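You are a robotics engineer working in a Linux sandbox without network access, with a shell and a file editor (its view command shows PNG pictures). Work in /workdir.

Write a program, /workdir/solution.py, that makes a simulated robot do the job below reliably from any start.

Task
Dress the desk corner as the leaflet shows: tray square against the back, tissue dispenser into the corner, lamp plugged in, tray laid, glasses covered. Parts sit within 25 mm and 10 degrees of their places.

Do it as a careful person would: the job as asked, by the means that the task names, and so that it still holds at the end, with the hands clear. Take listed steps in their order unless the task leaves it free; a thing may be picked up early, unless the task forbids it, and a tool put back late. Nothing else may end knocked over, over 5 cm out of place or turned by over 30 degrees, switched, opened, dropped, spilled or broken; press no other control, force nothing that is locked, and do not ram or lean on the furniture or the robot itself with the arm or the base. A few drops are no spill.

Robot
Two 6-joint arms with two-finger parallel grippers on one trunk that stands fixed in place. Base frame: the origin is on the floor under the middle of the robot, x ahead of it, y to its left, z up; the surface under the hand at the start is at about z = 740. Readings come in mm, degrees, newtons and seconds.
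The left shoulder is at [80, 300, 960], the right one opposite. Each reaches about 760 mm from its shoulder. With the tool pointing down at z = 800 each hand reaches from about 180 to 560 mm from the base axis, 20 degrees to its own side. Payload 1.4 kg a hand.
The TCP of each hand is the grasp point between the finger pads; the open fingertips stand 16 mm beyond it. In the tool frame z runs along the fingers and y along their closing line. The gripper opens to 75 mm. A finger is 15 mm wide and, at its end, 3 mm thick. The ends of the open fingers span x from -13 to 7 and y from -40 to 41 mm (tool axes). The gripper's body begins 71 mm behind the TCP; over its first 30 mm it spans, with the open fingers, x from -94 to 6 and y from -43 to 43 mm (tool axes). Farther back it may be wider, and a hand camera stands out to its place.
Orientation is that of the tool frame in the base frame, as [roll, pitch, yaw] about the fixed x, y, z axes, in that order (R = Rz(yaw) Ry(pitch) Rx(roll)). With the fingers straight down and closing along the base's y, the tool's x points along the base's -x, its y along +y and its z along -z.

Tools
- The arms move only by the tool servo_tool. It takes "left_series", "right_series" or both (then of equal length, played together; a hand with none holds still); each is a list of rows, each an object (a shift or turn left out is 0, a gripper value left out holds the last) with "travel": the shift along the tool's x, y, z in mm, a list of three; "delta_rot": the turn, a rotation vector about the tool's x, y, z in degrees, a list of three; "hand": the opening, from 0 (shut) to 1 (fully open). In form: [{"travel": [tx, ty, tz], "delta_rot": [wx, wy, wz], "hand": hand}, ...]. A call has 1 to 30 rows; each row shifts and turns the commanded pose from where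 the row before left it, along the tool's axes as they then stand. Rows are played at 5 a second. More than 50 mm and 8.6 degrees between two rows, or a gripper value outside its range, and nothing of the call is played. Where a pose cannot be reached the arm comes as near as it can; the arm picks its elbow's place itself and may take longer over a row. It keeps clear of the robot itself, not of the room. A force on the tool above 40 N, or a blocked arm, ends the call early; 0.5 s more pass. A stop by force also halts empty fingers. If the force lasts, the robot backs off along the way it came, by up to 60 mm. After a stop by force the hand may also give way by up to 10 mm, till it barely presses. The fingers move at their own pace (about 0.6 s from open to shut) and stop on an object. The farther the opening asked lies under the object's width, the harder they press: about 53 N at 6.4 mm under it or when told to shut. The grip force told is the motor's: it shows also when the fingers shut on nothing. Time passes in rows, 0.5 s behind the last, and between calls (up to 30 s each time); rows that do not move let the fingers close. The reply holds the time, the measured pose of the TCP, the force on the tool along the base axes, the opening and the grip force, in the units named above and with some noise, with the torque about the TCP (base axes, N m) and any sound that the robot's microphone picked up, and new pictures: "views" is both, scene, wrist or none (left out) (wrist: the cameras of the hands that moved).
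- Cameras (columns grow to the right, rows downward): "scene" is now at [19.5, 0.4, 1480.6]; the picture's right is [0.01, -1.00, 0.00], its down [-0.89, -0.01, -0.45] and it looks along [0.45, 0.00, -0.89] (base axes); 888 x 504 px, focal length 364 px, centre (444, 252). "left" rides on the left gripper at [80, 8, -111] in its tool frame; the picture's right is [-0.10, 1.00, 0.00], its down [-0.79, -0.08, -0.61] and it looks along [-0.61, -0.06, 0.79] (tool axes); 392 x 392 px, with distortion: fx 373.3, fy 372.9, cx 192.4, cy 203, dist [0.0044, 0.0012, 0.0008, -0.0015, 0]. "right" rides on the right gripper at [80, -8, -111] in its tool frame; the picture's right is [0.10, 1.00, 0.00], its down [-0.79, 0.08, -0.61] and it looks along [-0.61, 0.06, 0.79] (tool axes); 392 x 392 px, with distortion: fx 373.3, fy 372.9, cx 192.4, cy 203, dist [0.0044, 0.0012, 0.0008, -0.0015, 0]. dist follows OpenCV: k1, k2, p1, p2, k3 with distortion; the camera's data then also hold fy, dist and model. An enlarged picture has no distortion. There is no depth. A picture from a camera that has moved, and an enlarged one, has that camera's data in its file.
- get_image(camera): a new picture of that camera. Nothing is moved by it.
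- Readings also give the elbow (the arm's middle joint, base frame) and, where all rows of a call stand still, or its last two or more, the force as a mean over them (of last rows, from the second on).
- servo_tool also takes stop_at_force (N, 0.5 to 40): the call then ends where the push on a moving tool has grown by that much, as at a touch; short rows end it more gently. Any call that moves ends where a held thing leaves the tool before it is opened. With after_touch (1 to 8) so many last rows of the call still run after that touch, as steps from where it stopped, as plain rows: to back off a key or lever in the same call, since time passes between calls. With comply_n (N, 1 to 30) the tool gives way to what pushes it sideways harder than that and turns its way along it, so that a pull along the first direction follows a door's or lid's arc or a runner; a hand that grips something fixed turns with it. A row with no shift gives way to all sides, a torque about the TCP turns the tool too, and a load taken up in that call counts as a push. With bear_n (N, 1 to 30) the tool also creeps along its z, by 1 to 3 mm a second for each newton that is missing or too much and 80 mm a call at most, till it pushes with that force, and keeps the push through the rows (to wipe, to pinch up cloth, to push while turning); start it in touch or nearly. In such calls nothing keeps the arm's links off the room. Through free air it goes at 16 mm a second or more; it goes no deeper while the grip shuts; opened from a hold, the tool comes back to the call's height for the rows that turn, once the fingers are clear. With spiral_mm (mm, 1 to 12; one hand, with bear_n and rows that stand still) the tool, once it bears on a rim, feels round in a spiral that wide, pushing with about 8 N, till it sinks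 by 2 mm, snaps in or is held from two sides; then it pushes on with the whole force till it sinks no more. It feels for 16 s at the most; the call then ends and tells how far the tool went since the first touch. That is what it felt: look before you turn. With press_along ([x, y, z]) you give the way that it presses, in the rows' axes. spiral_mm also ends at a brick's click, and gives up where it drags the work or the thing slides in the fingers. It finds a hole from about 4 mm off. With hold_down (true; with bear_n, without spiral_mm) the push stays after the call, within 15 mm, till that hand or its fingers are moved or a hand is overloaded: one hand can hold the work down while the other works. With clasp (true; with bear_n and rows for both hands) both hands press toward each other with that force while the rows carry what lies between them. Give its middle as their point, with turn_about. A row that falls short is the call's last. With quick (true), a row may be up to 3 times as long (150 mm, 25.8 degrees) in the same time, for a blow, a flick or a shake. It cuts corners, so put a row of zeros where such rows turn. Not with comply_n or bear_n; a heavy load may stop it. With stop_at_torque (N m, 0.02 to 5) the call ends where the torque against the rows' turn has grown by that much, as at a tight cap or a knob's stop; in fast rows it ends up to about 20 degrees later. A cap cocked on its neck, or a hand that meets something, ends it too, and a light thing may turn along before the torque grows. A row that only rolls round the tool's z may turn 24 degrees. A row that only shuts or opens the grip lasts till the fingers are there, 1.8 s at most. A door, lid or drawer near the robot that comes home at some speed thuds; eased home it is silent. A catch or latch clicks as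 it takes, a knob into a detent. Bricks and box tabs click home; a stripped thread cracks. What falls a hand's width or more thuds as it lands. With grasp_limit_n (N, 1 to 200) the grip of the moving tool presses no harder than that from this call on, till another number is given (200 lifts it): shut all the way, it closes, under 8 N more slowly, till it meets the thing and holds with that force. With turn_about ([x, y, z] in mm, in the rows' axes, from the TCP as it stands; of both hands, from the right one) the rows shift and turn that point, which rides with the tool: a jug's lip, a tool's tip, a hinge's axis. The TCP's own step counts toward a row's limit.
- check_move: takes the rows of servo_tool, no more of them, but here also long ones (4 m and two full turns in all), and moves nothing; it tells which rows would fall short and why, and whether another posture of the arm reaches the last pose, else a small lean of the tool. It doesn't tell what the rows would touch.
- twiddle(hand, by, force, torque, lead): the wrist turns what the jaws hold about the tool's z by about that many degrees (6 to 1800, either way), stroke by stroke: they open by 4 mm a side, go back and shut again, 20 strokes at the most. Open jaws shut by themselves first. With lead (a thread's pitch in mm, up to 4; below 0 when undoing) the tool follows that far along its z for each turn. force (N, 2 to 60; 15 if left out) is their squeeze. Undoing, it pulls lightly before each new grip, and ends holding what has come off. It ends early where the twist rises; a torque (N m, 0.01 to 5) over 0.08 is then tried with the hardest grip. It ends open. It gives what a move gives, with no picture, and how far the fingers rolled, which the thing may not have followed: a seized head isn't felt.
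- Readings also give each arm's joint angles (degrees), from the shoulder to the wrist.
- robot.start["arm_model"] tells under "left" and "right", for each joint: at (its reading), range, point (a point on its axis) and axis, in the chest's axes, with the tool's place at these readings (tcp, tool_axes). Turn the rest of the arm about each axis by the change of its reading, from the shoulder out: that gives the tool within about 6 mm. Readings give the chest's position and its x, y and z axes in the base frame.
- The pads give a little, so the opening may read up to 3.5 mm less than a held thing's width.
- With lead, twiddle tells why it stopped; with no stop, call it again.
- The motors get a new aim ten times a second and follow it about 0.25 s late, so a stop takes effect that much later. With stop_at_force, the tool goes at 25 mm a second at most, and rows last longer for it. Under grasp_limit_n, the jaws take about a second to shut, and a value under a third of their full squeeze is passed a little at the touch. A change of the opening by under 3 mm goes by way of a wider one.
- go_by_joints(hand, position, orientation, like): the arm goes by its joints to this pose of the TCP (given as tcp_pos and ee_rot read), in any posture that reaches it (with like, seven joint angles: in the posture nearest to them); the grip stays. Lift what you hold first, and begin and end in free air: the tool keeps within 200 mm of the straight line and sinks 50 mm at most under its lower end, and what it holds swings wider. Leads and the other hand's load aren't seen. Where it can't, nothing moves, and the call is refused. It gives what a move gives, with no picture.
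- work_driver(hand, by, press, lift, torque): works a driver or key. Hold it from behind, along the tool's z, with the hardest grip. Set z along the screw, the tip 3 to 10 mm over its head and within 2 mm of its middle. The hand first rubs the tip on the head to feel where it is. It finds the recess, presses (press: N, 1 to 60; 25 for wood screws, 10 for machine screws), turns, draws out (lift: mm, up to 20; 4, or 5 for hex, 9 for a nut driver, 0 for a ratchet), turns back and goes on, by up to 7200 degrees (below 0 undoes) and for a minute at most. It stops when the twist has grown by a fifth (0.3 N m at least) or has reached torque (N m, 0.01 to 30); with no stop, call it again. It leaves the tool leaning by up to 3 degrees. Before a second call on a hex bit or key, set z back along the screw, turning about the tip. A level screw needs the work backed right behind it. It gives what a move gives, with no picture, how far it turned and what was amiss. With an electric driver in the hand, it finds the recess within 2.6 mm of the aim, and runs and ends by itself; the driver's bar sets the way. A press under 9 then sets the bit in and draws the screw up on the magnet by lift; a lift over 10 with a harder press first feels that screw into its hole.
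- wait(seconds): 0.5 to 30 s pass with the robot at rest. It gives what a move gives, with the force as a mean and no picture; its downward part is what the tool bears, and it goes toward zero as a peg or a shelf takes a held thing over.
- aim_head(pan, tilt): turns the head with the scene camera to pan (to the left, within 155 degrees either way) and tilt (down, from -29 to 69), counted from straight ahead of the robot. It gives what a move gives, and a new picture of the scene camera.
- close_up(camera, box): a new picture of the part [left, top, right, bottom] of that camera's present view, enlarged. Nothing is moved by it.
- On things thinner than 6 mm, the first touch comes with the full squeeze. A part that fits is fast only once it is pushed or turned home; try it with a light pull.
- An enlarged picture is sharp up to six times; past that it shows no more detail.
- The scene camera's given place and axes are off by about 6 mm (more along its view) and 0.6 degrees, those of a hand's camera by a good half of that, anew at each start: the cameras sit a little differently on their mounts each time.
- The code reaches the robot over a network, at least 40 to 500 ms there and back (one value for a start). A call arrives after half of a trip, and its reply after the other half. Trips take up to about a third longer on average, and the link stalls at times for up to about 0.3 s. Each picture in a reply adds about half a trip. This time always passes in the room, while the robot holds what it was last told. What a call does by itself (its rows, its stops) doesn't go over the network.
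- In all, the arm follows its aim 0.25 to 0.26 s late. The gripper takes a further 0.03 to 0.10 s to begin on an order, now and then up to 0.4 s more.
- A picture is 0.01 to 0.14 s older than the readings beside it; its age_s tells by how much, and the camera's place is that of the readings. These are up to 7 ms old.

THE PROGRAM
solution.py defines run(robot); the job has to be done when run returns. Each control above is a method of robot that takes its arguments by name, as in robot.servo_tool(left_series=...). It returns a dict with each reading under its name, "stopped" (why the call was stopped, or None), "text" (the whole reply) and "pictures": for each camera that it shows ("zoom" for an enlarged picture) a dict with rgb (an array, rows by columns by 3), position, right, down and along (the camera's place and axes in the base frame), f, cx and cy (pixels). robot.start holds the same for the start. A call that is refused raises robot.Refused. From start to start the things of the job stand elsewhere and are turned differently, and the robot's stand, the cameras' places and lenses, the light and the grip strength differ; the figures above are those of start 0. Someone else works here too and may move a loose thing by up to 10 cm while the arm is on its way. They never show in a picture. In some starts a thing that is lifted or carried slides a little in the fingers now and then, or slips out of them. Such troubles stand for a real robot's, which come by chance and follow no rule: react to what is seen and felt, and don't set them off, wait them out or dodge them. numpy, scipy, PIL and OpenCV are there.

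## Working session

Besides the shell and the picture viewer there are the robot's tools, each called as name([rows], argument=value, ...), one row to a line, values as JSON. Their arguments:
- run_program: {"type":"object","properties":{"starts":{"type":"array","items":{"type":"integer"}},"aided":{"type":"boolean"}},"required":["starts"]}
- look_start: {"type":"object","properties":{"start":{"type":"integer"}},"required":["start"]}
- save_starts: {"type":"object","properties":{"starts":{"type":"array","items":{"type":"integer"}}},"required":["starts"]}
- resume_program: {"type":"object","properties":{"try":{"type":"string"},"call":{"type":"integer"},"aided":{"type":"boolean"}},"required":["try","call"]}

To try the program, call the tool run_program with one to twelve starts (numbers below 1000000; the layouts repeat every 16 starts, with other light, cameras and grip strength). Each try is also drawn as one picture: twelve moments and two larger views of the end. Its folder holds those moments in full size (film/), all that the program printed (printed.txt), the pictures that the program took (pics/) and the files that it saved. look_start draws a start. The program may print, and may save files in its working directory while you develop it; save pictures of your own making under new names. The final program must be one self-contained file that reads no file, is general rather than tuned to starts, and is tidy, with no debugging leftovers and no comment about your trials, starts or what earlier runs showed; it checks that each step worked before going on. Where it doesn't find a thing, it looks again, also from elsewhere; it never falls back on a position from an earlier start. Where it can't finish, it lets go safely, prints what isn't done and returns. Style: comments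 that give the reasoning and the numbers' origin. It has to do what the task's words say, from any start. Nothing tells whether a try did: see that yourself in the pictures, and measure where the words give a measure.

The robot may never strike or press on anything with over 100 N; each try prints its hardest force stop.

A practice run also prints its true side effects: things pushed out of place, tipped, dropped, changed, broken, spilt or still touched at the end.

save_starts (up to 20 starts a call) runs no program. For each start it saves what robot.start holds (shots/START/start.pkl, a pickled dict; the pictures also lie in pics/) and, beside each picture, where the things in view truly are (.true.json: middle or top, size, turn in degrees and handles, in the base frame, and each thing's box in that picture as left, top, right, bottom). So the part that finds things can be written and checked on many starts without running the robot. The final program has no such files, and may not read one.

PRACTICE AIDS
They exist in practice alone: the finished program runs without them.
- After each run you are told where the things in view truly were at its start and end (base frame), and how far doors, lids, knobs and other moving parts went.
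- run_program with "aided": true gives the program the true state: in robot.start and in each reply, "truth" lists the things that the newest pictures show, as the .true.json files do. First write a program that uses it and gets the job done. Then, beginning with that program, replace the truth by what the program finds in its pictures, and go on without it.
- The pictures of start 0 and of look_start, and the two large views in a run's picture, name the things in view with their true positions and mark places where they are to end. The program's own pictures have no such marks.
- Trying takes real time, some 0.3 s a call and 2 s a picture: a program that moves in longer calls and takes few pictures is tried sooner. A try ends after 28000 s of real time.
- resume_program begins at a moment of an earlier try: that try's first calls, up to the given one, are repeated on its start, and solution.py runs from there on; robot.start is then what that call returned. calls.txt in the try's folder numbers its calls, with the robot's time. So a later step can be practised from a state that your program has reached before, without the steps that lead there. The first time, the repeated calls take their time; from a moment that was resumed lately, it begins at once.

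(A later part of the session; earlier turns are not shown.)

```bash
cd /workdir; cat src/e_arm.py src/f_desk.py
```

```text
# ---------------------------------------------------------------------------
# Moving an arm, and knowing where its hand truly is
# ---------------------------------------------------------------------------
PARKED = np.array([120, -10, 95, 80, 0, 0]) * DEG  # beside the trunk, out of the scene camera's sight
BRISK, STEADY, GENTLE = 32.0, 16.0, 5.0  # mean mm a row; the fastest rows are half as long again


def finger_outline(width):
    """The fingers' edges as the hand camera sees them, in the tool frame."""
    def part(a, b, side, inward, count, start, end):
        a, b = [(np.array(p) + (0, width / 2, 0)) * (1, side, 1) for p in (a, b)]
        return line(a + (b - a) * start, a + (b - a) * end, inward, DARK, count)

    tip, knee, heel = (6.35, 2.6, 14.6), (6.55, 7.35, -12.6), (6.7, 24, -52.5)
    parts = []
    for side in (-1, 1):
        parts += [part(tip, knee, side, (0, -side, 0), 12, 0.1, 0.9),
                  part(knee, heel, side, (0, -side, 0), 16, 0.1, 0.6)]
        if width > 20:
            parts.append(part((-11.2, -0.4, 7.2), (-51.6, 2.5, -36.7), side, (0, side, 0), 12, 0.2, 0.9))
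    return np.vstack(parts)


def finger_screens(width):
    """Hulls, in the tool frame, of what the hand hides from its own camera."""
    hulls = [Hull.around(grid((-90, 7), (-70, 70), (-66, -100)))]
    end = [(9, -1.5, 18), (9, 5, 18), (-13, -1.5, 12), (9, 10, -12), (-35, -1.5, -12), (9, -1.5, -12)]
    root = [(9, -1.5, -10), (9, 9, -10), (-34, -1.5, -10), (9, 28, -52), (9, 28, -70), (-85, 0, -70), (9, 0, -70)]
    return hulls + [Hull.around((np.array(points) + (0, width / 2, 0)) * (1, side, 1))
                    for points in (end, root) for side in (-1, 1)]


class Arm:
    def __init__(self, robot, side):
        self.robot, self.side = robot, side
        self.parked = PARKED * (SIDES[side], 1, 1, 1, 1, 1)
        self.errors, self.covariance = np.zeros(len(ERROR_TERMS) + 1), np.eye(len(ERROR_TERMS) + 1)
        self.held, self.hold, self.grasp = None, None, None  # hold: the held thing's pose in the tool frame
        self.load = NO_LOAD
        self.q, self.mount = None, None  # mount: the camera's pose in the tool frame
        self.read(robot.start)
        self.aim = self.reading  # the commanded pose, from which the next rows count

    # -- where the hand is --------------------------------------------------
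    def read(self, reply):
        T = shift(*reply[self.side + "_tcp_pos"])
        T[:3, :3] = Rotation.from_euler("xyz", reply[self.side + "_ee_rot"], degrees=True).as_matrix()
        self.width = reply[self.side + "_grip_width"]
        before, self.reading, self.q = self.q, T, joints_for(self.side, T)[0]
        if before is not None:  # the local error terms fade over some 60 degrees of joint travel
            keep = np.r_[np.ones(len(self.errors) - 6), np.full(6, math.exp(-norm(self.q - before) / (60 * DEG)))]
            self.errors = self.errors * keep
            self.covariance = self.covariance * np.outer(keep, keep) + np.diag(1 - keep ** 2)
        self.carry_along()

    def carry_along(self):
        if self.held:
            T = self.T @ self.hold
            if not self.held.lifted:  # it stays flat on the desk, however the hand tilts
                pinch = apply(inv(self.hold), PINCH)
                T = standing(*apply(T, pinch)[:2], DESK_Z, yaw_of(T)) @ shift(*-pinch[:2])
            self.held.T = T

    def error(self, q):
        rates, sag = error_rates(self.side, q, self.load)
        return twist(rates @ self.errors + sag)

    @property
    def T(self):
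        """The tool's true pose."""
        return self.reading @ self.error(self.q)

    def postures(self, T, rounds=1):
        """Joint readings that truly bring the tool to T, and the angle left to the limits."""
        q, slack = joints_for(self.side, T)
        for _ in range(rounds):
            q, slack = joints_for(self.side, T @ inv(self.error(q)))
        return q, slack

    def guess(self):
        rates = error_rates(self.side, self.q, self.load)[0]
        return Guess(self.T, np.linalg.cholesky(rates @ self.covariance @ rates.T))

    def learn(self, guess):
        """Kalman update of the error terms from a fitted guess of the present pose."""
        gain = self.covariance @ error_rates(self.side, self.q, self.load)[0].T @ inv(guess.root).T
        self.errors = self.errors + gain @ guess.u
        self.covariance = self.covariance - gain @ (np.eye(6) - guess.covariance) @ gain.T
        self.carry_along()

    def view(self):
        view = View(self.send(self.aim[None], views="wrist")["pictures"][self.side])
        if self.mount is None:
            self.mount = inv(self.reading) @ view.T
        view.T = self.T @ self.mount
        view.screens = [hull.at(inv(self.mount)) for hull in finger_screens(self.width)]
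        return view

    def calibrate_mount(self):
        """Find the camera's place on the hand from the fingers' outlines at three openings."""
        root = np.diag([2.4, 1.6, 4.6] + [0.2 * DEG] * 3)  # the mounts' scatter, in the camera's axes
        for width in (OPEN, 35, 0):
            self.grip(width)
            view = self.view()
            view.screens = []
            gap = self.width if width else -2.1  # shut pads are pressed in
            mount, fingers = Guess(self.mount, root), Guess(np.eye(4), np.zeros(6), lambda _: finger_outline(gap))
            fit_outlines(view, mount, np.eye(4), [fingers], (18, 12, 8, 5, 3, 2.5))
            if fingers.share > 0.5:
                self.mount, root = mount.T, root @ np.linalg.cholesky(mount.covariance)
        self.grip(OPEN)

    def clearance(self, q, width, solids, loaded=False):
        """For each posture, the least gap from the arm, and its load, to the solids and to the robot."""
        frames = link_frames(self.side, q)
        tool, hand = frames[6] @ self.error(q), hand_balls(self.side, width)
        links = np.concatenate([apply(frames[4], [(0, 0, 0), (0, 0, -WRIST / 2)]),
                                apply(frames[3], [(0, 0, z) for z in range(0, -250, -50)])], 1)
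        centres, radii = np.concatenate([apply(tool, hand[:, :3]), links], 1), np.r_[hand[:, 3], np.full(7, 42)]
        # The fingers have to come near the desk top, the rest should not.
        above = (centres[..., 2] - radii)[:, 2 * len(FINGER_BALLS):].min(1) - DESK_Z - Tray.FLOOR
        # The servo keeps the hand off the robot by its readings, so both poses have to be clear.
        found = [above, gaps(solids + ROBOT_PARTS[self.side], centres, radii),
                 gaps([ROBOT_BODY], apply(frames[6], hand[:, :3]), hand[:, 3]) - 2]
        if loaded and self.held:
            found.append(gaps(solids + ROBOT_PARTS[self.side], apply(tool @ self.hold, self.held.skin), 0))
        return np.min(found, axis=0)

    # -- moving -------------------------------------------------------------
    def send(self, poses, width=None, **options):
        """Play one row for each commanded pose; returns the last reply."""
        steps = twist_of(inv(np.concatenate([self.aim[None], poses[:-1]])) @ poses)
        rows = [{"travel": step[:3].tolist(), "delta_rot": (step[3:] / DEG).tolist()} for step in steps]
        if width is not None:
            rows[0]["hand"] = float(np.clip(width / OPEN, 0, 1))
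        for first in range(0, len(rows), 30):
            reply = self.robot.servo_tool(**{self.side + "_series": rows[first:first + 30]}, **options)
            self.read(reply)
            self.aim = poses[first:first + 30][-1]
            # A row that falls short also ends the call, but only the text says so.
            if reply["stopped"] or "out of reach" in reply["text"]:
                self.aim = self.reading
                raise Trouble(f"the {self.side} arm stopped: {reply['stopped'] or 'out of reach'}")
            if self.held and not self.grasp.fits(self.width):
                raise Trouble(f"the {self.held.name} slipped out of the fingers")
        return reply

    def grip(self, width, force=200):
        self.send(np.array([self.aim] * (1 if force == 200 else 4)), width, grasp_limit_n=force)

    def lag(self):
        """How far each joint stays behind its command through friction (measured in small steps)."""
        shoulder = abs(gravity_torques(link_frames(self.side, self.q))[1])
        return np.array([0.17, 0.17 + 0.03 * shoulder, 0.17, 0.13, 0.2, 0.15]) * DEG

    def command(self, q):
        """The command that holds these postures against the load, were there no friction."""
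        return q - load_torques(link_frames(self.side, q), self.load) / STIFFNESS

    def follow(self, q, pace, width=None, **options):
        """Move along closely spaced postures, easing in and out."""
        lag, poses = self.lag(), tool_at(self.side, q)
        extra = joints_for(self.side, self.aim)[0] - self.command(self.q)
        lead = np.clip(extra, -lag, lag)
        # What the command had beyond friction fades out, so that a change of load comes softly.
        fading = 1 + int(np.abs(extra - lead).max() / (1.5 * DEG))
        steps = twist_of(inv(poses[:-1]) @ poses[1:])
        # A row may shift 50 mm and turn 8.6 degrees, so a degree counts as 7 mm.
        way = np.r_[0, np.cumsum(np.maximum(norm(steps[:, :3]), 7 * norm(steps[:, 3:]) / DEG) + 1e-6)]
        t = np.linspace(0, 1, math.ceil(way[-1] / pace) + fading + 1)[1:]
        t = t - 0.3 * np.sin(2 * math.pi * t) / (2 * math.pi) * (1 if pace == BRISK else 2)
        rows = np.stack([np.interp(t * way[-1], way, angles) for angles in q.T], 1)
        commands = self.command(rows) + np.outer(np.maximum(1 - np.arange(1, len(t) + 1) / fading, 0), extra - lead)
        for command, step in zip(commands, np.diff(np.vstack([self.q, rows]), axis=0)):
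            lead = np.clip(lead + 4 * step, -lag, lag)  # each joint is led by its lag in the way that it goes
            command += lead
        return self.send(tool_at(self.side, np.vstack([commands, commands[-1]])), width, **options)

    def line(self, T):
        """Postures along the straight way from here to the true pose T."""
        q, slack = self.postures(between(self.T, T, 12), 2)
        if slack[1:].min() < -6 * DEG or np.abs(np.diff(q, axis=0)).max() > 30 * DEG:
            raise Trouble(f"the {self.side} arm can't go straight there")
        return q

    def reach(self, T, pace=STEADY, width=None, **options):
        return self.follow(self.line(T), pace, width, **options)

    def carry(self, place, pace=GENTLE, push=None, point=None):
        """Move the load straight to this pose; it bears its weight, or pushes with a force at a point of it.

        The joints are so soft that a command beyond a surface would skid along it.  So the command
        stays at the surface, and each joint is led by just the angle that yields the force.
        """
        force = self.held.weight * UP if push is None else push
        self.load = -force, apply(self.hold, self.held.skin.mean(0) if point is None else point)
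        return self.reach(place @ inv(self.hold), pace)

    def relax(self):
        T, self.load = self.T, NO_LOAD
        self.reach(T)

    def settle(self, T, tolerance=1.0, tries=3):
        """Nudge the joints till the tool is within tolerance of the true pose T."""
        for _ in range(tries):
            if norm(self.T[:3, 3] - T[:3, 3]) < tolerance:
                break
            wanted, command = self.postures(T, 2)[0], joints_for(self.side, self.aim)[0]
            way, extra = np.sign(wanted - self.q), command - self.command(self.q)
            # A joint that goes on keeps the lead that it has; one that turns back first crosses its friction.
            led = self.command(wanted) + way * np.clip(way * extra, self.lag() * 0.8, 2.5 * DEG)
            command = np.where(np.abs(wanted - self.q) > 0.04 * DEG, led, command)
            self.send(tool_at(self.side, np.array([command] * 2)))

    def reset_aim(self, q):
        """Command a posture in absolute terms, which rids the rows' origin of any drift."""
        T = tool_at(self.side, q)
        angles = Rotation.from_matrix(T[:3, :3]).as_euler("xyz", degrees=True)
        self.read(self.robot.go_by_joints(hand=self.side, position=T[:3, 3].tolist(), orientation=angles.tolist()))
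        self.aim = T


# ---------------------------------------------------------------------------
# What is known of the desk
# ---------------------------------------------------------------------------
class Sighting:
    """A thing's outline fitted to a picture near a trial pose, and how far the picture bears it out."""

    def __init__(self, view, thing, guess):
        self.T, self.guess = guess.T, guess
        poses = facing(view, thing, self.T[None])
        samples = thing.samples[view.sees(apply(poses[0], thing.samples[:, :3]), guess.hulls)]
        weight = np.abs(samples[:, 4]).sum()
        self.visible = weight / np.abs(thing.samples[:, 4]).sum()
        self.colour = colour_scores(view, samples, poses)[0] / max(weight, 0.1)
        self.merit = (self.colour + guess.share) * math.sqrt(self.visible)
        self.in_sight = self.visible > 0.3 and guess.seen >= 15
        # True sightings reach 0.7 or more in both measures; look-alikes fail in at least one.
        self.holds = self.in_sight and min(self.colour, guess.share) > 0.45 and self.colour + guess.share > 1.25
        # From low down the colour samples miss, but an outline that stays put tells enough.
        self.stays = self.holds or guess.seen >= 12 and guess.share > 0.7


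def facing(view, thing, poses):
    """The poses, turned toward the eye if the thing is round."""
    if thing.period:
        return poses
    eye = apply(inv(poses), view.eye)
    return poses @ turn(2, np.arctan2(eye[:, 1], eye[:, 0]))


class Desk:
    def __init__(self, robot):
        self.robot = robot
        self.corner, self.leaflet, self.tray, self.dispenser = Corner(), Leaflet(), Tray(), Dispenser()
        self.lamp, self.remote = Lamp(), Remote()
        self.bottles, self.tumblers, self.covers = [Bottle(), Bottle()], [Tumbler(), Tumbler()], [Cover(), Cover()]
        # The most distinct things are sought first, so that they can't be taken for the others.
        self.loose = [self.tray, self.dispenser, *self.bottles, self.lamp, *self.covers, self.remote, *self.tumblers]
        self.plain, self.given_scene_pose, self.scene_pose, self.wood = None, None, None, {}

    def known(self, *without):
        return [t for t in [self.corner, self.leaflet] + self.loose if t.T is not None and t not in without]

    def solids(self, *without):
        return [solid for thing in self.known(*without) for solid in thing.solids_at(thing.T)]

    def hulls(self, *without):
        return [ROBOT_BODY.hull] + [hull for thing in self.known(*without) for hull in thing.hulls()]

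    def places(self, step, margin=0):
        """Points all over the desk top; before the corner is found, all over the arms' range."""
        if self.corner.T is None:
            return grid(np.arange(250, 850, step), np.arange(-450, 550, step), [DESK_Z])
        x0, x1, y0, y1 = np.array(DESK_AREA) + (margin, -margin, margin, -margin)
        return apply(self.corner.T, grid(np.arange(x0, x1, step), np.arange(y0, y1, step), [0]))

    def floor(self, places):
        """The height at which something stands at these places: on the tray or on the desk."""
        if self.tray.T is None:
            return np.full(len(places), DESK_Z)
        return DESK_Z + Tray.FLOOR * (Tray.bulk.at(self.tray.T).distance(places * (1, 1, 0) + (DESK_Z + 9) * UP) < 0)

    def find_wood(self, view, camera):
        """Take the wood's colour from the warmer half of the bare desk; if little shows, from before."""
        points = self.places(12, 20)
        points = points[view.sees(points, self.hulls()) & (self.floor(points) == DESK_Z)]
        if len(points) > 30 or camera not in self.wood:
            shades = sample(view.shade, view.project(points)) if len(points) > 30 else view.shade.reshape(-1, 3)
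            self.wood[camera] = np.median(shades[shades[:, 1] >= np.median(shades[:, 1])], axis=0)
        view.wood = self.wood[camera]

    def sighting(self, view, thing, T, doubt):
        """Fit the thing's outline, starting from T, which may be off by doubt."""
        guess = thing.guess(T, doubt, self.hulls(thing))
        reach = np.clip(1.5 * doubt * view.f / norm(T[:3, 3] - view.eye), 4, 20)
        fit_outlines(view, Guess(view.T, np.zeros(6)), np.eye(4), [guess], (reach, 0.7 * reach, 0.4 * reach + 2, 3, 2.5))
        return Sighting(view, thing, guess)

    def search(self, view, thing):
        """Look for the thing all over the picture; returns the best sighting that holds, if any."""
        places = self.places(thing.step)
        if thing is not self.tray:
            places[:, 2] = self.floor(places)
        point, colour = thing.anchor
        near = cv2.dilate(view.colour(colour), np.ones((3, 3)))
        places = places[sample(near, view.project(places + point[2] * UP), cv2.BORDER_CONSTANT) > 0]
        places = places[view.sees(places + point[2] * UP, self.hulls(thing))]
        places = places[gaps(self.solids(thing), places[:, None] + 12 * UP, 0) > 8]
        trials = [facing(view, thing, standing(*places.T, yaw) @ shift(-point[0], -point[1])) for yaw in thing.yaws]
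        scores = np.array([colour_scores(view, thing.samples, poses) for poses in trials])
        which, scores, found = scores.argmax(0), scores.max(0) / np.abs(thing.samples[:, 4]).sum(), []
        while len(scores) and scores.max() > 0.1 and len(found) < 4 * len(thing.variants):
            k = scores.argmax()
            found += [self.sighting(view, thing, trials[which[k]][k] @ turn(2, variant), 2 * thing.step)
                      for variant in thing.variants]
            scores[norm(places - places[k]) < 5 * thing.step] = -1
        found += [self.sighting(view, thing, home, 6) for home in thing.homes
                  if not any(norm(home[:3, 3] - other.T[:3, 3]) < 30 for other in self.known(thing, self.tray))]
        return max((s for s in found if s.holds), key=lambda s: s.merit, default=None)

    def scene_view(self):
        """The scene camera's picture at twice its size, put together from four close-ups."""
        plain = self.plain
        height, width = plain["rgb"].shape[:2]
        whole = dict(plain, rgb=np.zeros((2 * height, 2 * width, 3), np.uint8),
                     f=2 * plain["f"], cx=2 * plain["cx"], cy=2 * plain["cy"])
        for left, top in grid((0, width // 2), (0, height // 2)).tolist():
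            part = self.robot.close_up(camera="scene", box=[left, top, left + width // 2, top + height // 2])
            part = part["pictures"]["zoom"]
            scale = whole["f"] / part["f"]
            to_whole = np.array([[scale, 0, whole["cx"] - 0.5 - scale * (part["cx"] - 0.5)],
                                 [0, scale, whole["cy"] - 0.5 - scale * (part["cy"] - 0.5)]])
            cv2.warpAffine(part["rgb"], to_whole, (2 * width, 2 * height), whole["rgb"], cv2.INTER_NEAREST,
                           cv2.BORDER_TRANSPARENT)
        view = View(whole)
        if self.scene_pose is not None:
            view.T = self.scene_pose
        self.find_wood(view, "scene")
        return view

    def calibrate_scene(self, view):
        """Fit the scene camera's pose to the robot's own front edge and to everything known."""
        def front_edge(_):
            sides = [line((135, y, 860), (160, y, 860), (0, -y, 0), DARK, 6) for y in (-430, 430)]
            front = [line((162, -430, 860), (162, 430, 860), (-1, 0, 0), kind, 40) for kind in (DARK, COOL)]
            return np.vstack(sides + front)

        things = [thing for thing in self.known() if thing is not self.leaflet]
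        camera = Guess(self.given_scene_pose, [5, 5, 7] + [0.6 * DEG] * 3)
        camera.u = np.linalg.solve(camera.root, twist_of(inv(camera.base) @ view.T))
        guesses = [thing.guess(thing.T, 15, self.hulls(thing)) for thing in things]
        fit_outlines(view, camera, np.eye(4), guesses + [Guess(np.eye(4), [0.5, 0.5, 0.5, 0, 0, 0], front_edge)],
                     (20, 14, 10, 6, 4, 3, 2.5) if len(things) == 1 else (4, 3, 2.5))
        self.scene_pose = view.T
        for thing, guess in zip(things, guesses):
            thing.T = guess.T

    def update(self, view, doubt):
        """Check each thing where it is believed to be, then search for those that are missing."""
        for thing in self.known(self.corner):
            sighting = max((self.sighting(view, thing, thing.T, off) for off in (3, 10)), key=lambda s: s.merit)
            if sighting.holds:
                thing.T, thing.doubt = sighting.T, doubt
            elif sighting.visible > 0.6:
                thing.T = None
        self.seek_missing(view, doubt)

    def seek_missing(self, view, doubt):
        for thing in [self.leaflet] + self.loose:
            if thing.T is None:
                sighting = self.search(view, thing)
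                if sighting:
                    thing.T, thing.doubt = sighting.T, doubt

    def find_corner(self):
        """Find the socket, with the head turned elsewhere if need be; from then on the head stays as it is."""
        for pan, tilt in ((0, 60), (0, 50), (20, 55), (-20, 55)):
            self.plain = self.robot.aim_head(pan=pan, tilt=tilt)["pictures"]["scene"]
            view = self.scene_view()
            sighting = self.search(view, self.corner)
            if sighting:
                self.corner.T, self.given_scene_pose = sighting.T, view.T
                self.calibrate_scene(view)
                self.find_wood(view, "scene")
                self.seek_missing(view, 1.0)
                self.calibrate_scene(view)
                return self.update(view, 1.0)
        raise Trouble("the socket is not in sight")

    def survey(self):
        """Look over the desk with the scene camera; the arms must be out of its sight."""
        view = self.scene_view()
        self.update(view, 1.0)
        return view

    def glance(self, arm):
        """Look with the hand camera, which corrects the hand's pose and the things in sight.

        Returns the view and a sighting for each thing that should show in it.
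        """
        view = arm.view()
        self.find_wood(view, arm.side)
        sightings = {arm.held: self.look_at_load(view, arm)} if arm.held else {}

        def fresh(things):
            return [thing.guess(thing.T, max(thing.doubt, 0.5), self.hulls(thing)) for thing in things]

        things = self.known(arm.held, self.leaflet)
        parts = [guess.edges_in(view) for guess in fresh(things)]
        things, E = [thing for thing, part in zip(things, parts) if len(part) > 5], np.vstack(parts)
        if not things:
            return view, sightings
        # How far off the edges may show, as an angle: from the hand's turns and from its shifts.
        root = arm.guess().root
        spread = norm(root[3:]).max() + norm(root[:3]).max() / np.median(norm(E[:, :3] - view.eye))
        reach = np.clip(2 * spread * view.f, 6, 16)
        starts = [view.T] + (rough_aims(view, E, min(2 * spread, 8 * DEG), 3) if spread > 1.3 * DEG else [])
        fits = []
        for start in starts:
            hand, guesses = arm.guess(), fresh(things)
            hand.u = np.linalg.solve(hand.root, twist_of(inv(hand.base) @ start @ inv(arm.mount)))
            agreed = fit_outlines(view, hand, arm.mount, guesses, (reach, 0.8 * reach, 0.5 * reach + 1, 4, 3, 2.5))
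            fits.append((agreed - hand.u @ hand.u, hand, guesses))
        _, hand, guesses = max(fits, key=lambda fit: fit[0])
        view.T = hand.T @ arm.mount
        self.last_hand = hand  # DEV
        if hand.share > 0.45 and hand.seen > 20:
            arm.learn(hand)
        for thing, guess in zip(things, guesses):
            sightings[thing] = Sighting(view, thing, guess)
            if sightings[thing].stays and thing is not self.corner:
                thing.T, thing.doubt = guess.T, 1.0
        return view, sightings

    def look_at_load(self, view, arm):
        """See how the held thing lies in the fingers: as before, or else sunk or swung between the pads."""
        thing, tool = arm.held, arm.T
        pinch = standing(*apply(tool, PINCH), heading_of(tool))

        def fitted(sunk, swung, reaches):
            T = pinch @ shift(0, 0, -sunk) @ turn(1, swung * DEG) @ inv(pinch) @ thing.T
            axes, point = (inv(T) @ pinch)[:3, :3], (inv(T) @ pinch)[:3, 3]
            rates = np.block([[axes, np.cross(point, axes.T).T], [np.zeros((3, 3)), axes]])
            guess = Guess(T, rates * thing.play, thing.outline, self.hulls(thing))
            fit_outlines(view, Guess(view.T, np.zeros(6)), np.eye(4), [guess], reaches)
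            return guess

        def merit(guess):
            return guess.share - 0.01 * norm(apply(guess.T, thing.skin) - apply(thing.T, thing.skin)).mean() ** 0.5

        guess = fitted(0, 0, (7, 4, 3, 2.5))
        if guess.share < 0.85:
            slides = grid((0, 6, 12, 19), (-27, -18, -9, 0, 9, 18, 27)) if thing.lifted else [(0, 0)]
            guess = max([guess] + [fitted(*slide, (20, 13, 8, 4, 3, 2.5)) for slide in slides], key=merit)
        if guess.share > 0.5:
            arm.hold, thing.T = arm.hold @ inv(thing.T) @ guess.T, guess.T
        return Sighting(view, thing, guess)
```

```bash
cd /workdir; cat src/g_plan.py
```

```text
# ---------------------------------------------------------------------------
# Planning
# ---------------------------------------------------------------------------
LIFT = 35.0  # a load is raised this far straight up, which clears the tray's rim


def polar(side, T):
    """A pose as the arm finds it natural: azimuth, radius, height, and the hand's turn, lean and cant."""
    x, y, z = T[:3, 3] - (60, 300 * SIDES[side], 0)
    azimuth, cant = math.atan2(y, x), math.asin(T[2, 1])
    ahead, _, up = (turn(0, -cant) @ turn(2, -heading_of(T)) @ T)[:3, 2]
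    return np.array([azimuth, math.hypot(x, y), z, wrap(heading_of(T) - azimuth), math.atan2(ahead, -up), cant])


def from_polar(side, c):
    azimuth, radius, z, turned, lean, cant = np.moveaxis(c, -1, 0)
    return hand_pose(60 + radius * np.cos(azimuth), 300 * SIDES[side] + radius * np.sin(azimuth), z,
                     azimuth + turned, lean, cant)


def shortfall(value, wanted, scale):
    """A cost that grows with the square of what a value lacks."""
    return (np.maximum(wanted - value, 0) / scale) ** 2


def plan_route(arm, goal, solids):
    """Postures along a smooth arch from here to the goal: clear of everything, yet no higher than needed."""
    ends = np.array([polar(arm.side, arm.T), polar(arm.side, goal)])
    t, k = np.linspace(0, 1, 41), np.arange(8)
    bezier = np.array([math.comb(7, i) for i in k]) * t[:, None] ** k * (1 - t[:, None]) ** (7 - k)
    q, slack = arm.postures(from_polar(arm.side, ends))
    gap = arm.clearance(q, arm.width, solids, True)
    if slack[1] < -2 * DEG or gap[1] < 0:
        raise Trouble(f"the {arm.side} arm can't get there")
    # Near its ends a route may be as tight as they are.
    least_gap = np.minimum(14, np.minimum(gap[0] + 80 * t, gap[1] + 80 * (1 - t)) - 2)
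    least_slack = min(slack.min() - 0.5 * DEG, 2 * DEG)

    def judge(controls):
        curves = bezier @ controls
        q, slack = arm.postures(from_polar(arm.side, curves))
        gap = arm.clearance(q.reshape(-1, 6), arm.width, solids, True).reshape(slack.shape)
        steps = np.abs(np.diff(q, axis=1)).max(-1)
        faults = (np.maximum(least_gap - gap, 0).sum(1) + np.maximum(least_slack - slack, 0).sum(1) / DEG
                  + np.maximum(steps - 25 * DEG, 0).sum(1) / DEG)
        cost = shortfall(gap, 30, 5).mean(1) + shortfall(slack, 8 * DEG, 3 * DEG).mean(1) + steps.sum(1)
        if arm.held:  # a load is best kept low and upright
            cost += curves[..., 2].mean(1) / 25 + np.abs(curves[..., 4:] - ends[1, 4:]).sum(2).mean(1) / (8 * DEG)
        return cost + 100 * (faults > 0) + faults, faults

    controls = []
    for rise, back, lean in np.vstack([grid((0, 45, 100, 190), (-40, 0, 70, 150), [0]), grid((100, 190), (0, 70), [0.3])]):
        inner = ends + (0, -back, 0, 0, lean, 0)
        inner[:, 2] = ends[:, 2].max() + rise
        controls.append([ends[0], *np.repeat(inner, 3, 0), ends[1]])
    controls, random = np.array(controls), np.random.default_rng(0)
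    for attempt in range(60):  # the best arches are bent at random till one is clear, and with a load a bit longer
        cost, faults = judge(controls)
        order = cost.argsort()
        if faults[order[0]] == 0 and attempt >= (6 if arm.held else 0):
            return arm.postures(from_polar(arm.side, bezier @ controls[order[0]]), 2)[0]
        controls = controls[order[np.arange(24) % 3]]
        bends = np.cumsum(random.normal(size=(21, 6, 6)), 1) * random.random((21, 1, 1)) * (0.12, 35, 35, 0.15, 0.1, 0)
        bends[::2] = bends[::2, ::-1]
        controls[3:, 1:-1] += bends
        controls[:, :, 2] = np.maximum(controls[:, :, 2], ends[:, 2].min())
    raise Trouble(f"no clear way for the {arm.side} arm")


def plan_approach(arm, T, point, solids):
    """A pose from which the open hand can go straight to T, and in which its camera shows the point."""
    behind = unit(np.cross(UP, T[:3, 1]))  # the way lies between the fingers, so they stay astride the thing
    slant, length = grid(np.arange(-20, 71, 10) * DEG, (45, 70, 100)).T[..., None]
    offsets = length * (np.cos(slant) * np.cross(T[:3, 1], behind) + np.sin(slant) * behind)
    poses = shift(*np.moveaxis(offsets[:, None] * np.array([0.25, 0.5, 0.75, 1])[:, None], -1, 0)) @ T
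    q, slack = arm.postures(poses)
    gap = arm.clearance(q.reshape(-1, 6), arm.width, solids).reshape(slack.shape)
    _, down, ahead = apply(inv(poses[:, -1] @ arm.mount), point).T
    cost = (shortfall(gap, 25, 6).max(1) + shortfall(slack, 6 * DEG, 2 * DEG).max(1) + shortfall(offsets[:, 2], 80, 25)
            + shortfall(np.arctan2(down, ahead), -13 * DEG, 4 * DEG))  # the picture ends 28 degrees above its middle
    return poses[cost.argmin(), -1]


def grasp_costs(arm, thing, grasps, places, solids, step=15 * DEG):
    """What each grasp costs at each place, infinite if it can't be done, and the turn of a round thing for it."""
    turns = np.arange(0, 2 * math.pi, step) if thing.period == 0 else np.zeros(1)
    poses = (places[:, None] @ turn(2, turns))[:, :, None] @ np.array([grasp.T for grasp in grasps])
    in_reach, costs = joints_for(arm.side, poses)[1] > -17 * DEG, np.full(poses.shape[:3], np.inf)
    openings = np.array([max(grasp.opening, grasp.size) for grasp in grasps])
    for opening in np.unique(openings):
        chosen = in_reach & (openings == opening)
        if chosen.any():
            q, slack = arm.postures(poses[chosen])
            if thing.lifted:
                slack = np.minimum(slack, joints_for(arm.side, shift(0, 0, LIFT) @ tool_at(arm.side, q))[1])
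            gap = arm.clearance(q, opening, solids)
            cost = shortfall(gap, 22, 7) + shortfall(slack, 14 * DEG, 6 * DEG) + 0.3 * q[:, 5] ** 2
            costs[chosen] = np.where((gap > 3) & (slack > 2 * DEG), cost, np.inf)
    return costs.min(1) + [grasp.penalty for grasp in grasps], turns[costs.argmin(1)]


def stopovers(desk, thing, keep_out):
    """Poses in which the thing can stand free and in the scene camera's sight, and a cost for each."""
    places = desk.places(45, 55)
    places = places[(places[:, 0] > 230) & (norm((places - thing.T[:3, 3])[:, :2]) < 600)]
    places[:, 2] = desk.floor(places)
    yaws = np.arange(0, thing.period or 0.1, 30 * DEG) + yaw_of(thing.T)
    poses = standing(*places.T[..., None], yaws).reshape(-1, 4, 4)
    skins = apply(poses, thing.skin)
    gap = gaps(desk.solids(thing) + keep_out, skins, 0)
    hidden = np.any([hull.hides(desk.scene_pose[:3, 3], skins[:, ::4].reshape(-1, 3)) for hull in desk.hulls(thing)], 0)
    free = (gap > 18) & (hidden.reshape(len(poses), -1).mean(1) < 0.15)
    for home in thing.homes:  # nothing is to come to its place before its turn
        free &= norm((poses - home)[:, :2, 3]) > 45
    cost = shortfall(gap, FAR, 15) + norm((poses - thing.T)[:, :2, 3]) / 300 + (poses[:, 2, 3] > DESK_Z)
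    return poses[free], cost[free]


class Move:
    """One arm takes a thing with a grasp and sets it down; the turns are those of a round thing."""

    def __init__(self, cost, arm, thing, grasp, take_turn, place, final):
        self.cost, self.arm, self.thing, self.grasp = cost, arm, thing, grasp
        self.take_turn, self.place, self.final = take_turn, place, final


def plan_move(desk, arms, thing, goals, keep_out=()):
    """The first move of the cheapest way to a goal, or aside if there are no goals; None if there is no way.

    Where no grasp suits both ends, the thing is set down on the way and taken anew, by either hand.
    """
    hop, solids, ends, moves = 5.0, desk.solids(thing), {}, []  # hop: the cost of setting it down once more
    for arm in arms:
        costs, turns = ends[arm] = grasp_costs(arm, thing, thing.grasps, np.array([thing.T] + goals), solids)
        if goals:
            costs[1:, [not grasp.final for grasp in thing.grasps]] = np.inf
            k, g = np.unravel_index((costs[0] + costs[1:]).argmin(), costs[1:].shape)
            moves.append(Move(costs[0, g] + costs[k + 1, g], arm, thing, thing.grasps[g], turns[0, g],
                              goals[k] @ turn(2, turns[k + 1, g]), True))
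    if min([move.cost for move in moves], default=np.inf) > hop + 2:
        places, extra = stopovers(desk, thing, list(keep_out))
        tables = {}
        for arm in arms:
            costs = ends[arm][0]
            rankings = [costs[0], costs[1:].min(0, initial=np.inf), [grasp.penalty for grasp in thing.grasps]]
            useful = np.unique([np.argsort(ranking)[:5] for ranking in rankings])
            tables[arm] = useful, *grasp_costs(arm, thing, [thing.grasps[g] for g in useful], places, solids, 30 * DEG)
        onward = np.zeros(len(places))  # what it costs to get on from each stopover, by one move or by two
        if goals:
            once = np.min([(costs + ends[arm][0][1:, useful].min(0)).min(1)
                           for arm, (useful, costs, _) in tables.items()], 0) + hop
            twice = np.min([(costs + (costs + (extra + once)[:, None]).min(0)).min(1)
                            for _, costs, _ in tables.values()], 0) + hop
            onward = np.minimum(once, twice)
        for arm, (useful, costs, turns) in tables.items():
            total = ends[arm][0][0, useful] + costs + (extra + onward)[:, None]
            k, g = np.unravel_index(total.argmin(), total.shape)
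            moves.append(Move(total[k, g], arm, thing, thing.grasps[useful[g]], ends[arm][1][0, useful[g]],
                              places[k] @ turn(2, turns[k, g]), False))
    return min((move for move in moves if move.cost < np.inf), key=lambda move: move.cost, default=None)


def plan_slide(desk):
    """Poses along which the tray can slide home, turning close by the back board, and what is in its way."""
    tray, corner = desk.tray, desk.corner.T
    start = inv(corner) @ tray.T
    (x, y), yaw = start[:2, 3], yaw_of(start)
    rim = rounded(133.5, 164, 24, 9, ANY, 15)[:, :3]
    beside = [t for t in desk.known(tray, desk.corner) if desk.floor(t.T[None, :3, 3])[0] == DESK_Z and t.T[2, 3] < 760]
    t, ways = np.linspace(0, 1, 31), []
    for turned in [a for a in (wrap(-yaw, math.pi) + k * math.pi for k in (-1, 0, 1)) if abs(a) < 115 * DEG]:
        for swerve in (0, -20, 20, -45, 45, -75, 75):
            yaws = yaw + turned * np.clip((t - 0.1) / 0.7, 0, 1)
            ys = np.interp(t, (0, 0.1, 0.35, 0.6, 0.85), (y, y, y / 2 + swerve, y / 2 + swerve, 0))
            # It keeps 15 mm from the board while it turns, as it slews a little in the grip.
            limit = -apply(turn(2, yaws), rim)[..., 0].max(1) - np.interp(t, (0, 0.1, 0.85, 1), (0, 15, 15, 0))
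            xs = np.minimum(np.interp(t, (0.1, 0.85), (x, -133.5)), limit)
            xs[0] = x
            poses = corner @ standing(xs, ys, 0, yaws)
            rims = apply(poses, rim)
            found = {thing: gaps(thing.solids_at(thing.T), rims, 0) for thing in beside}
            blockers = [thing for thing, gap in found.items() if gap.min() < min(10, gap[0] - 2)]
            cost = (10 * len(blockers) + sum(shortfall(gap.min(), 25, 10) for thing, gap in found.items()
                                             if thing not in blockers)
                    + 3 * (desk.dispenser in blockers) + abs(swerve) / 30 + abs(turned))
            ways.append((cost, poses, blockers))
    return min(ways, key=lambda way: way[0])[1:]
```

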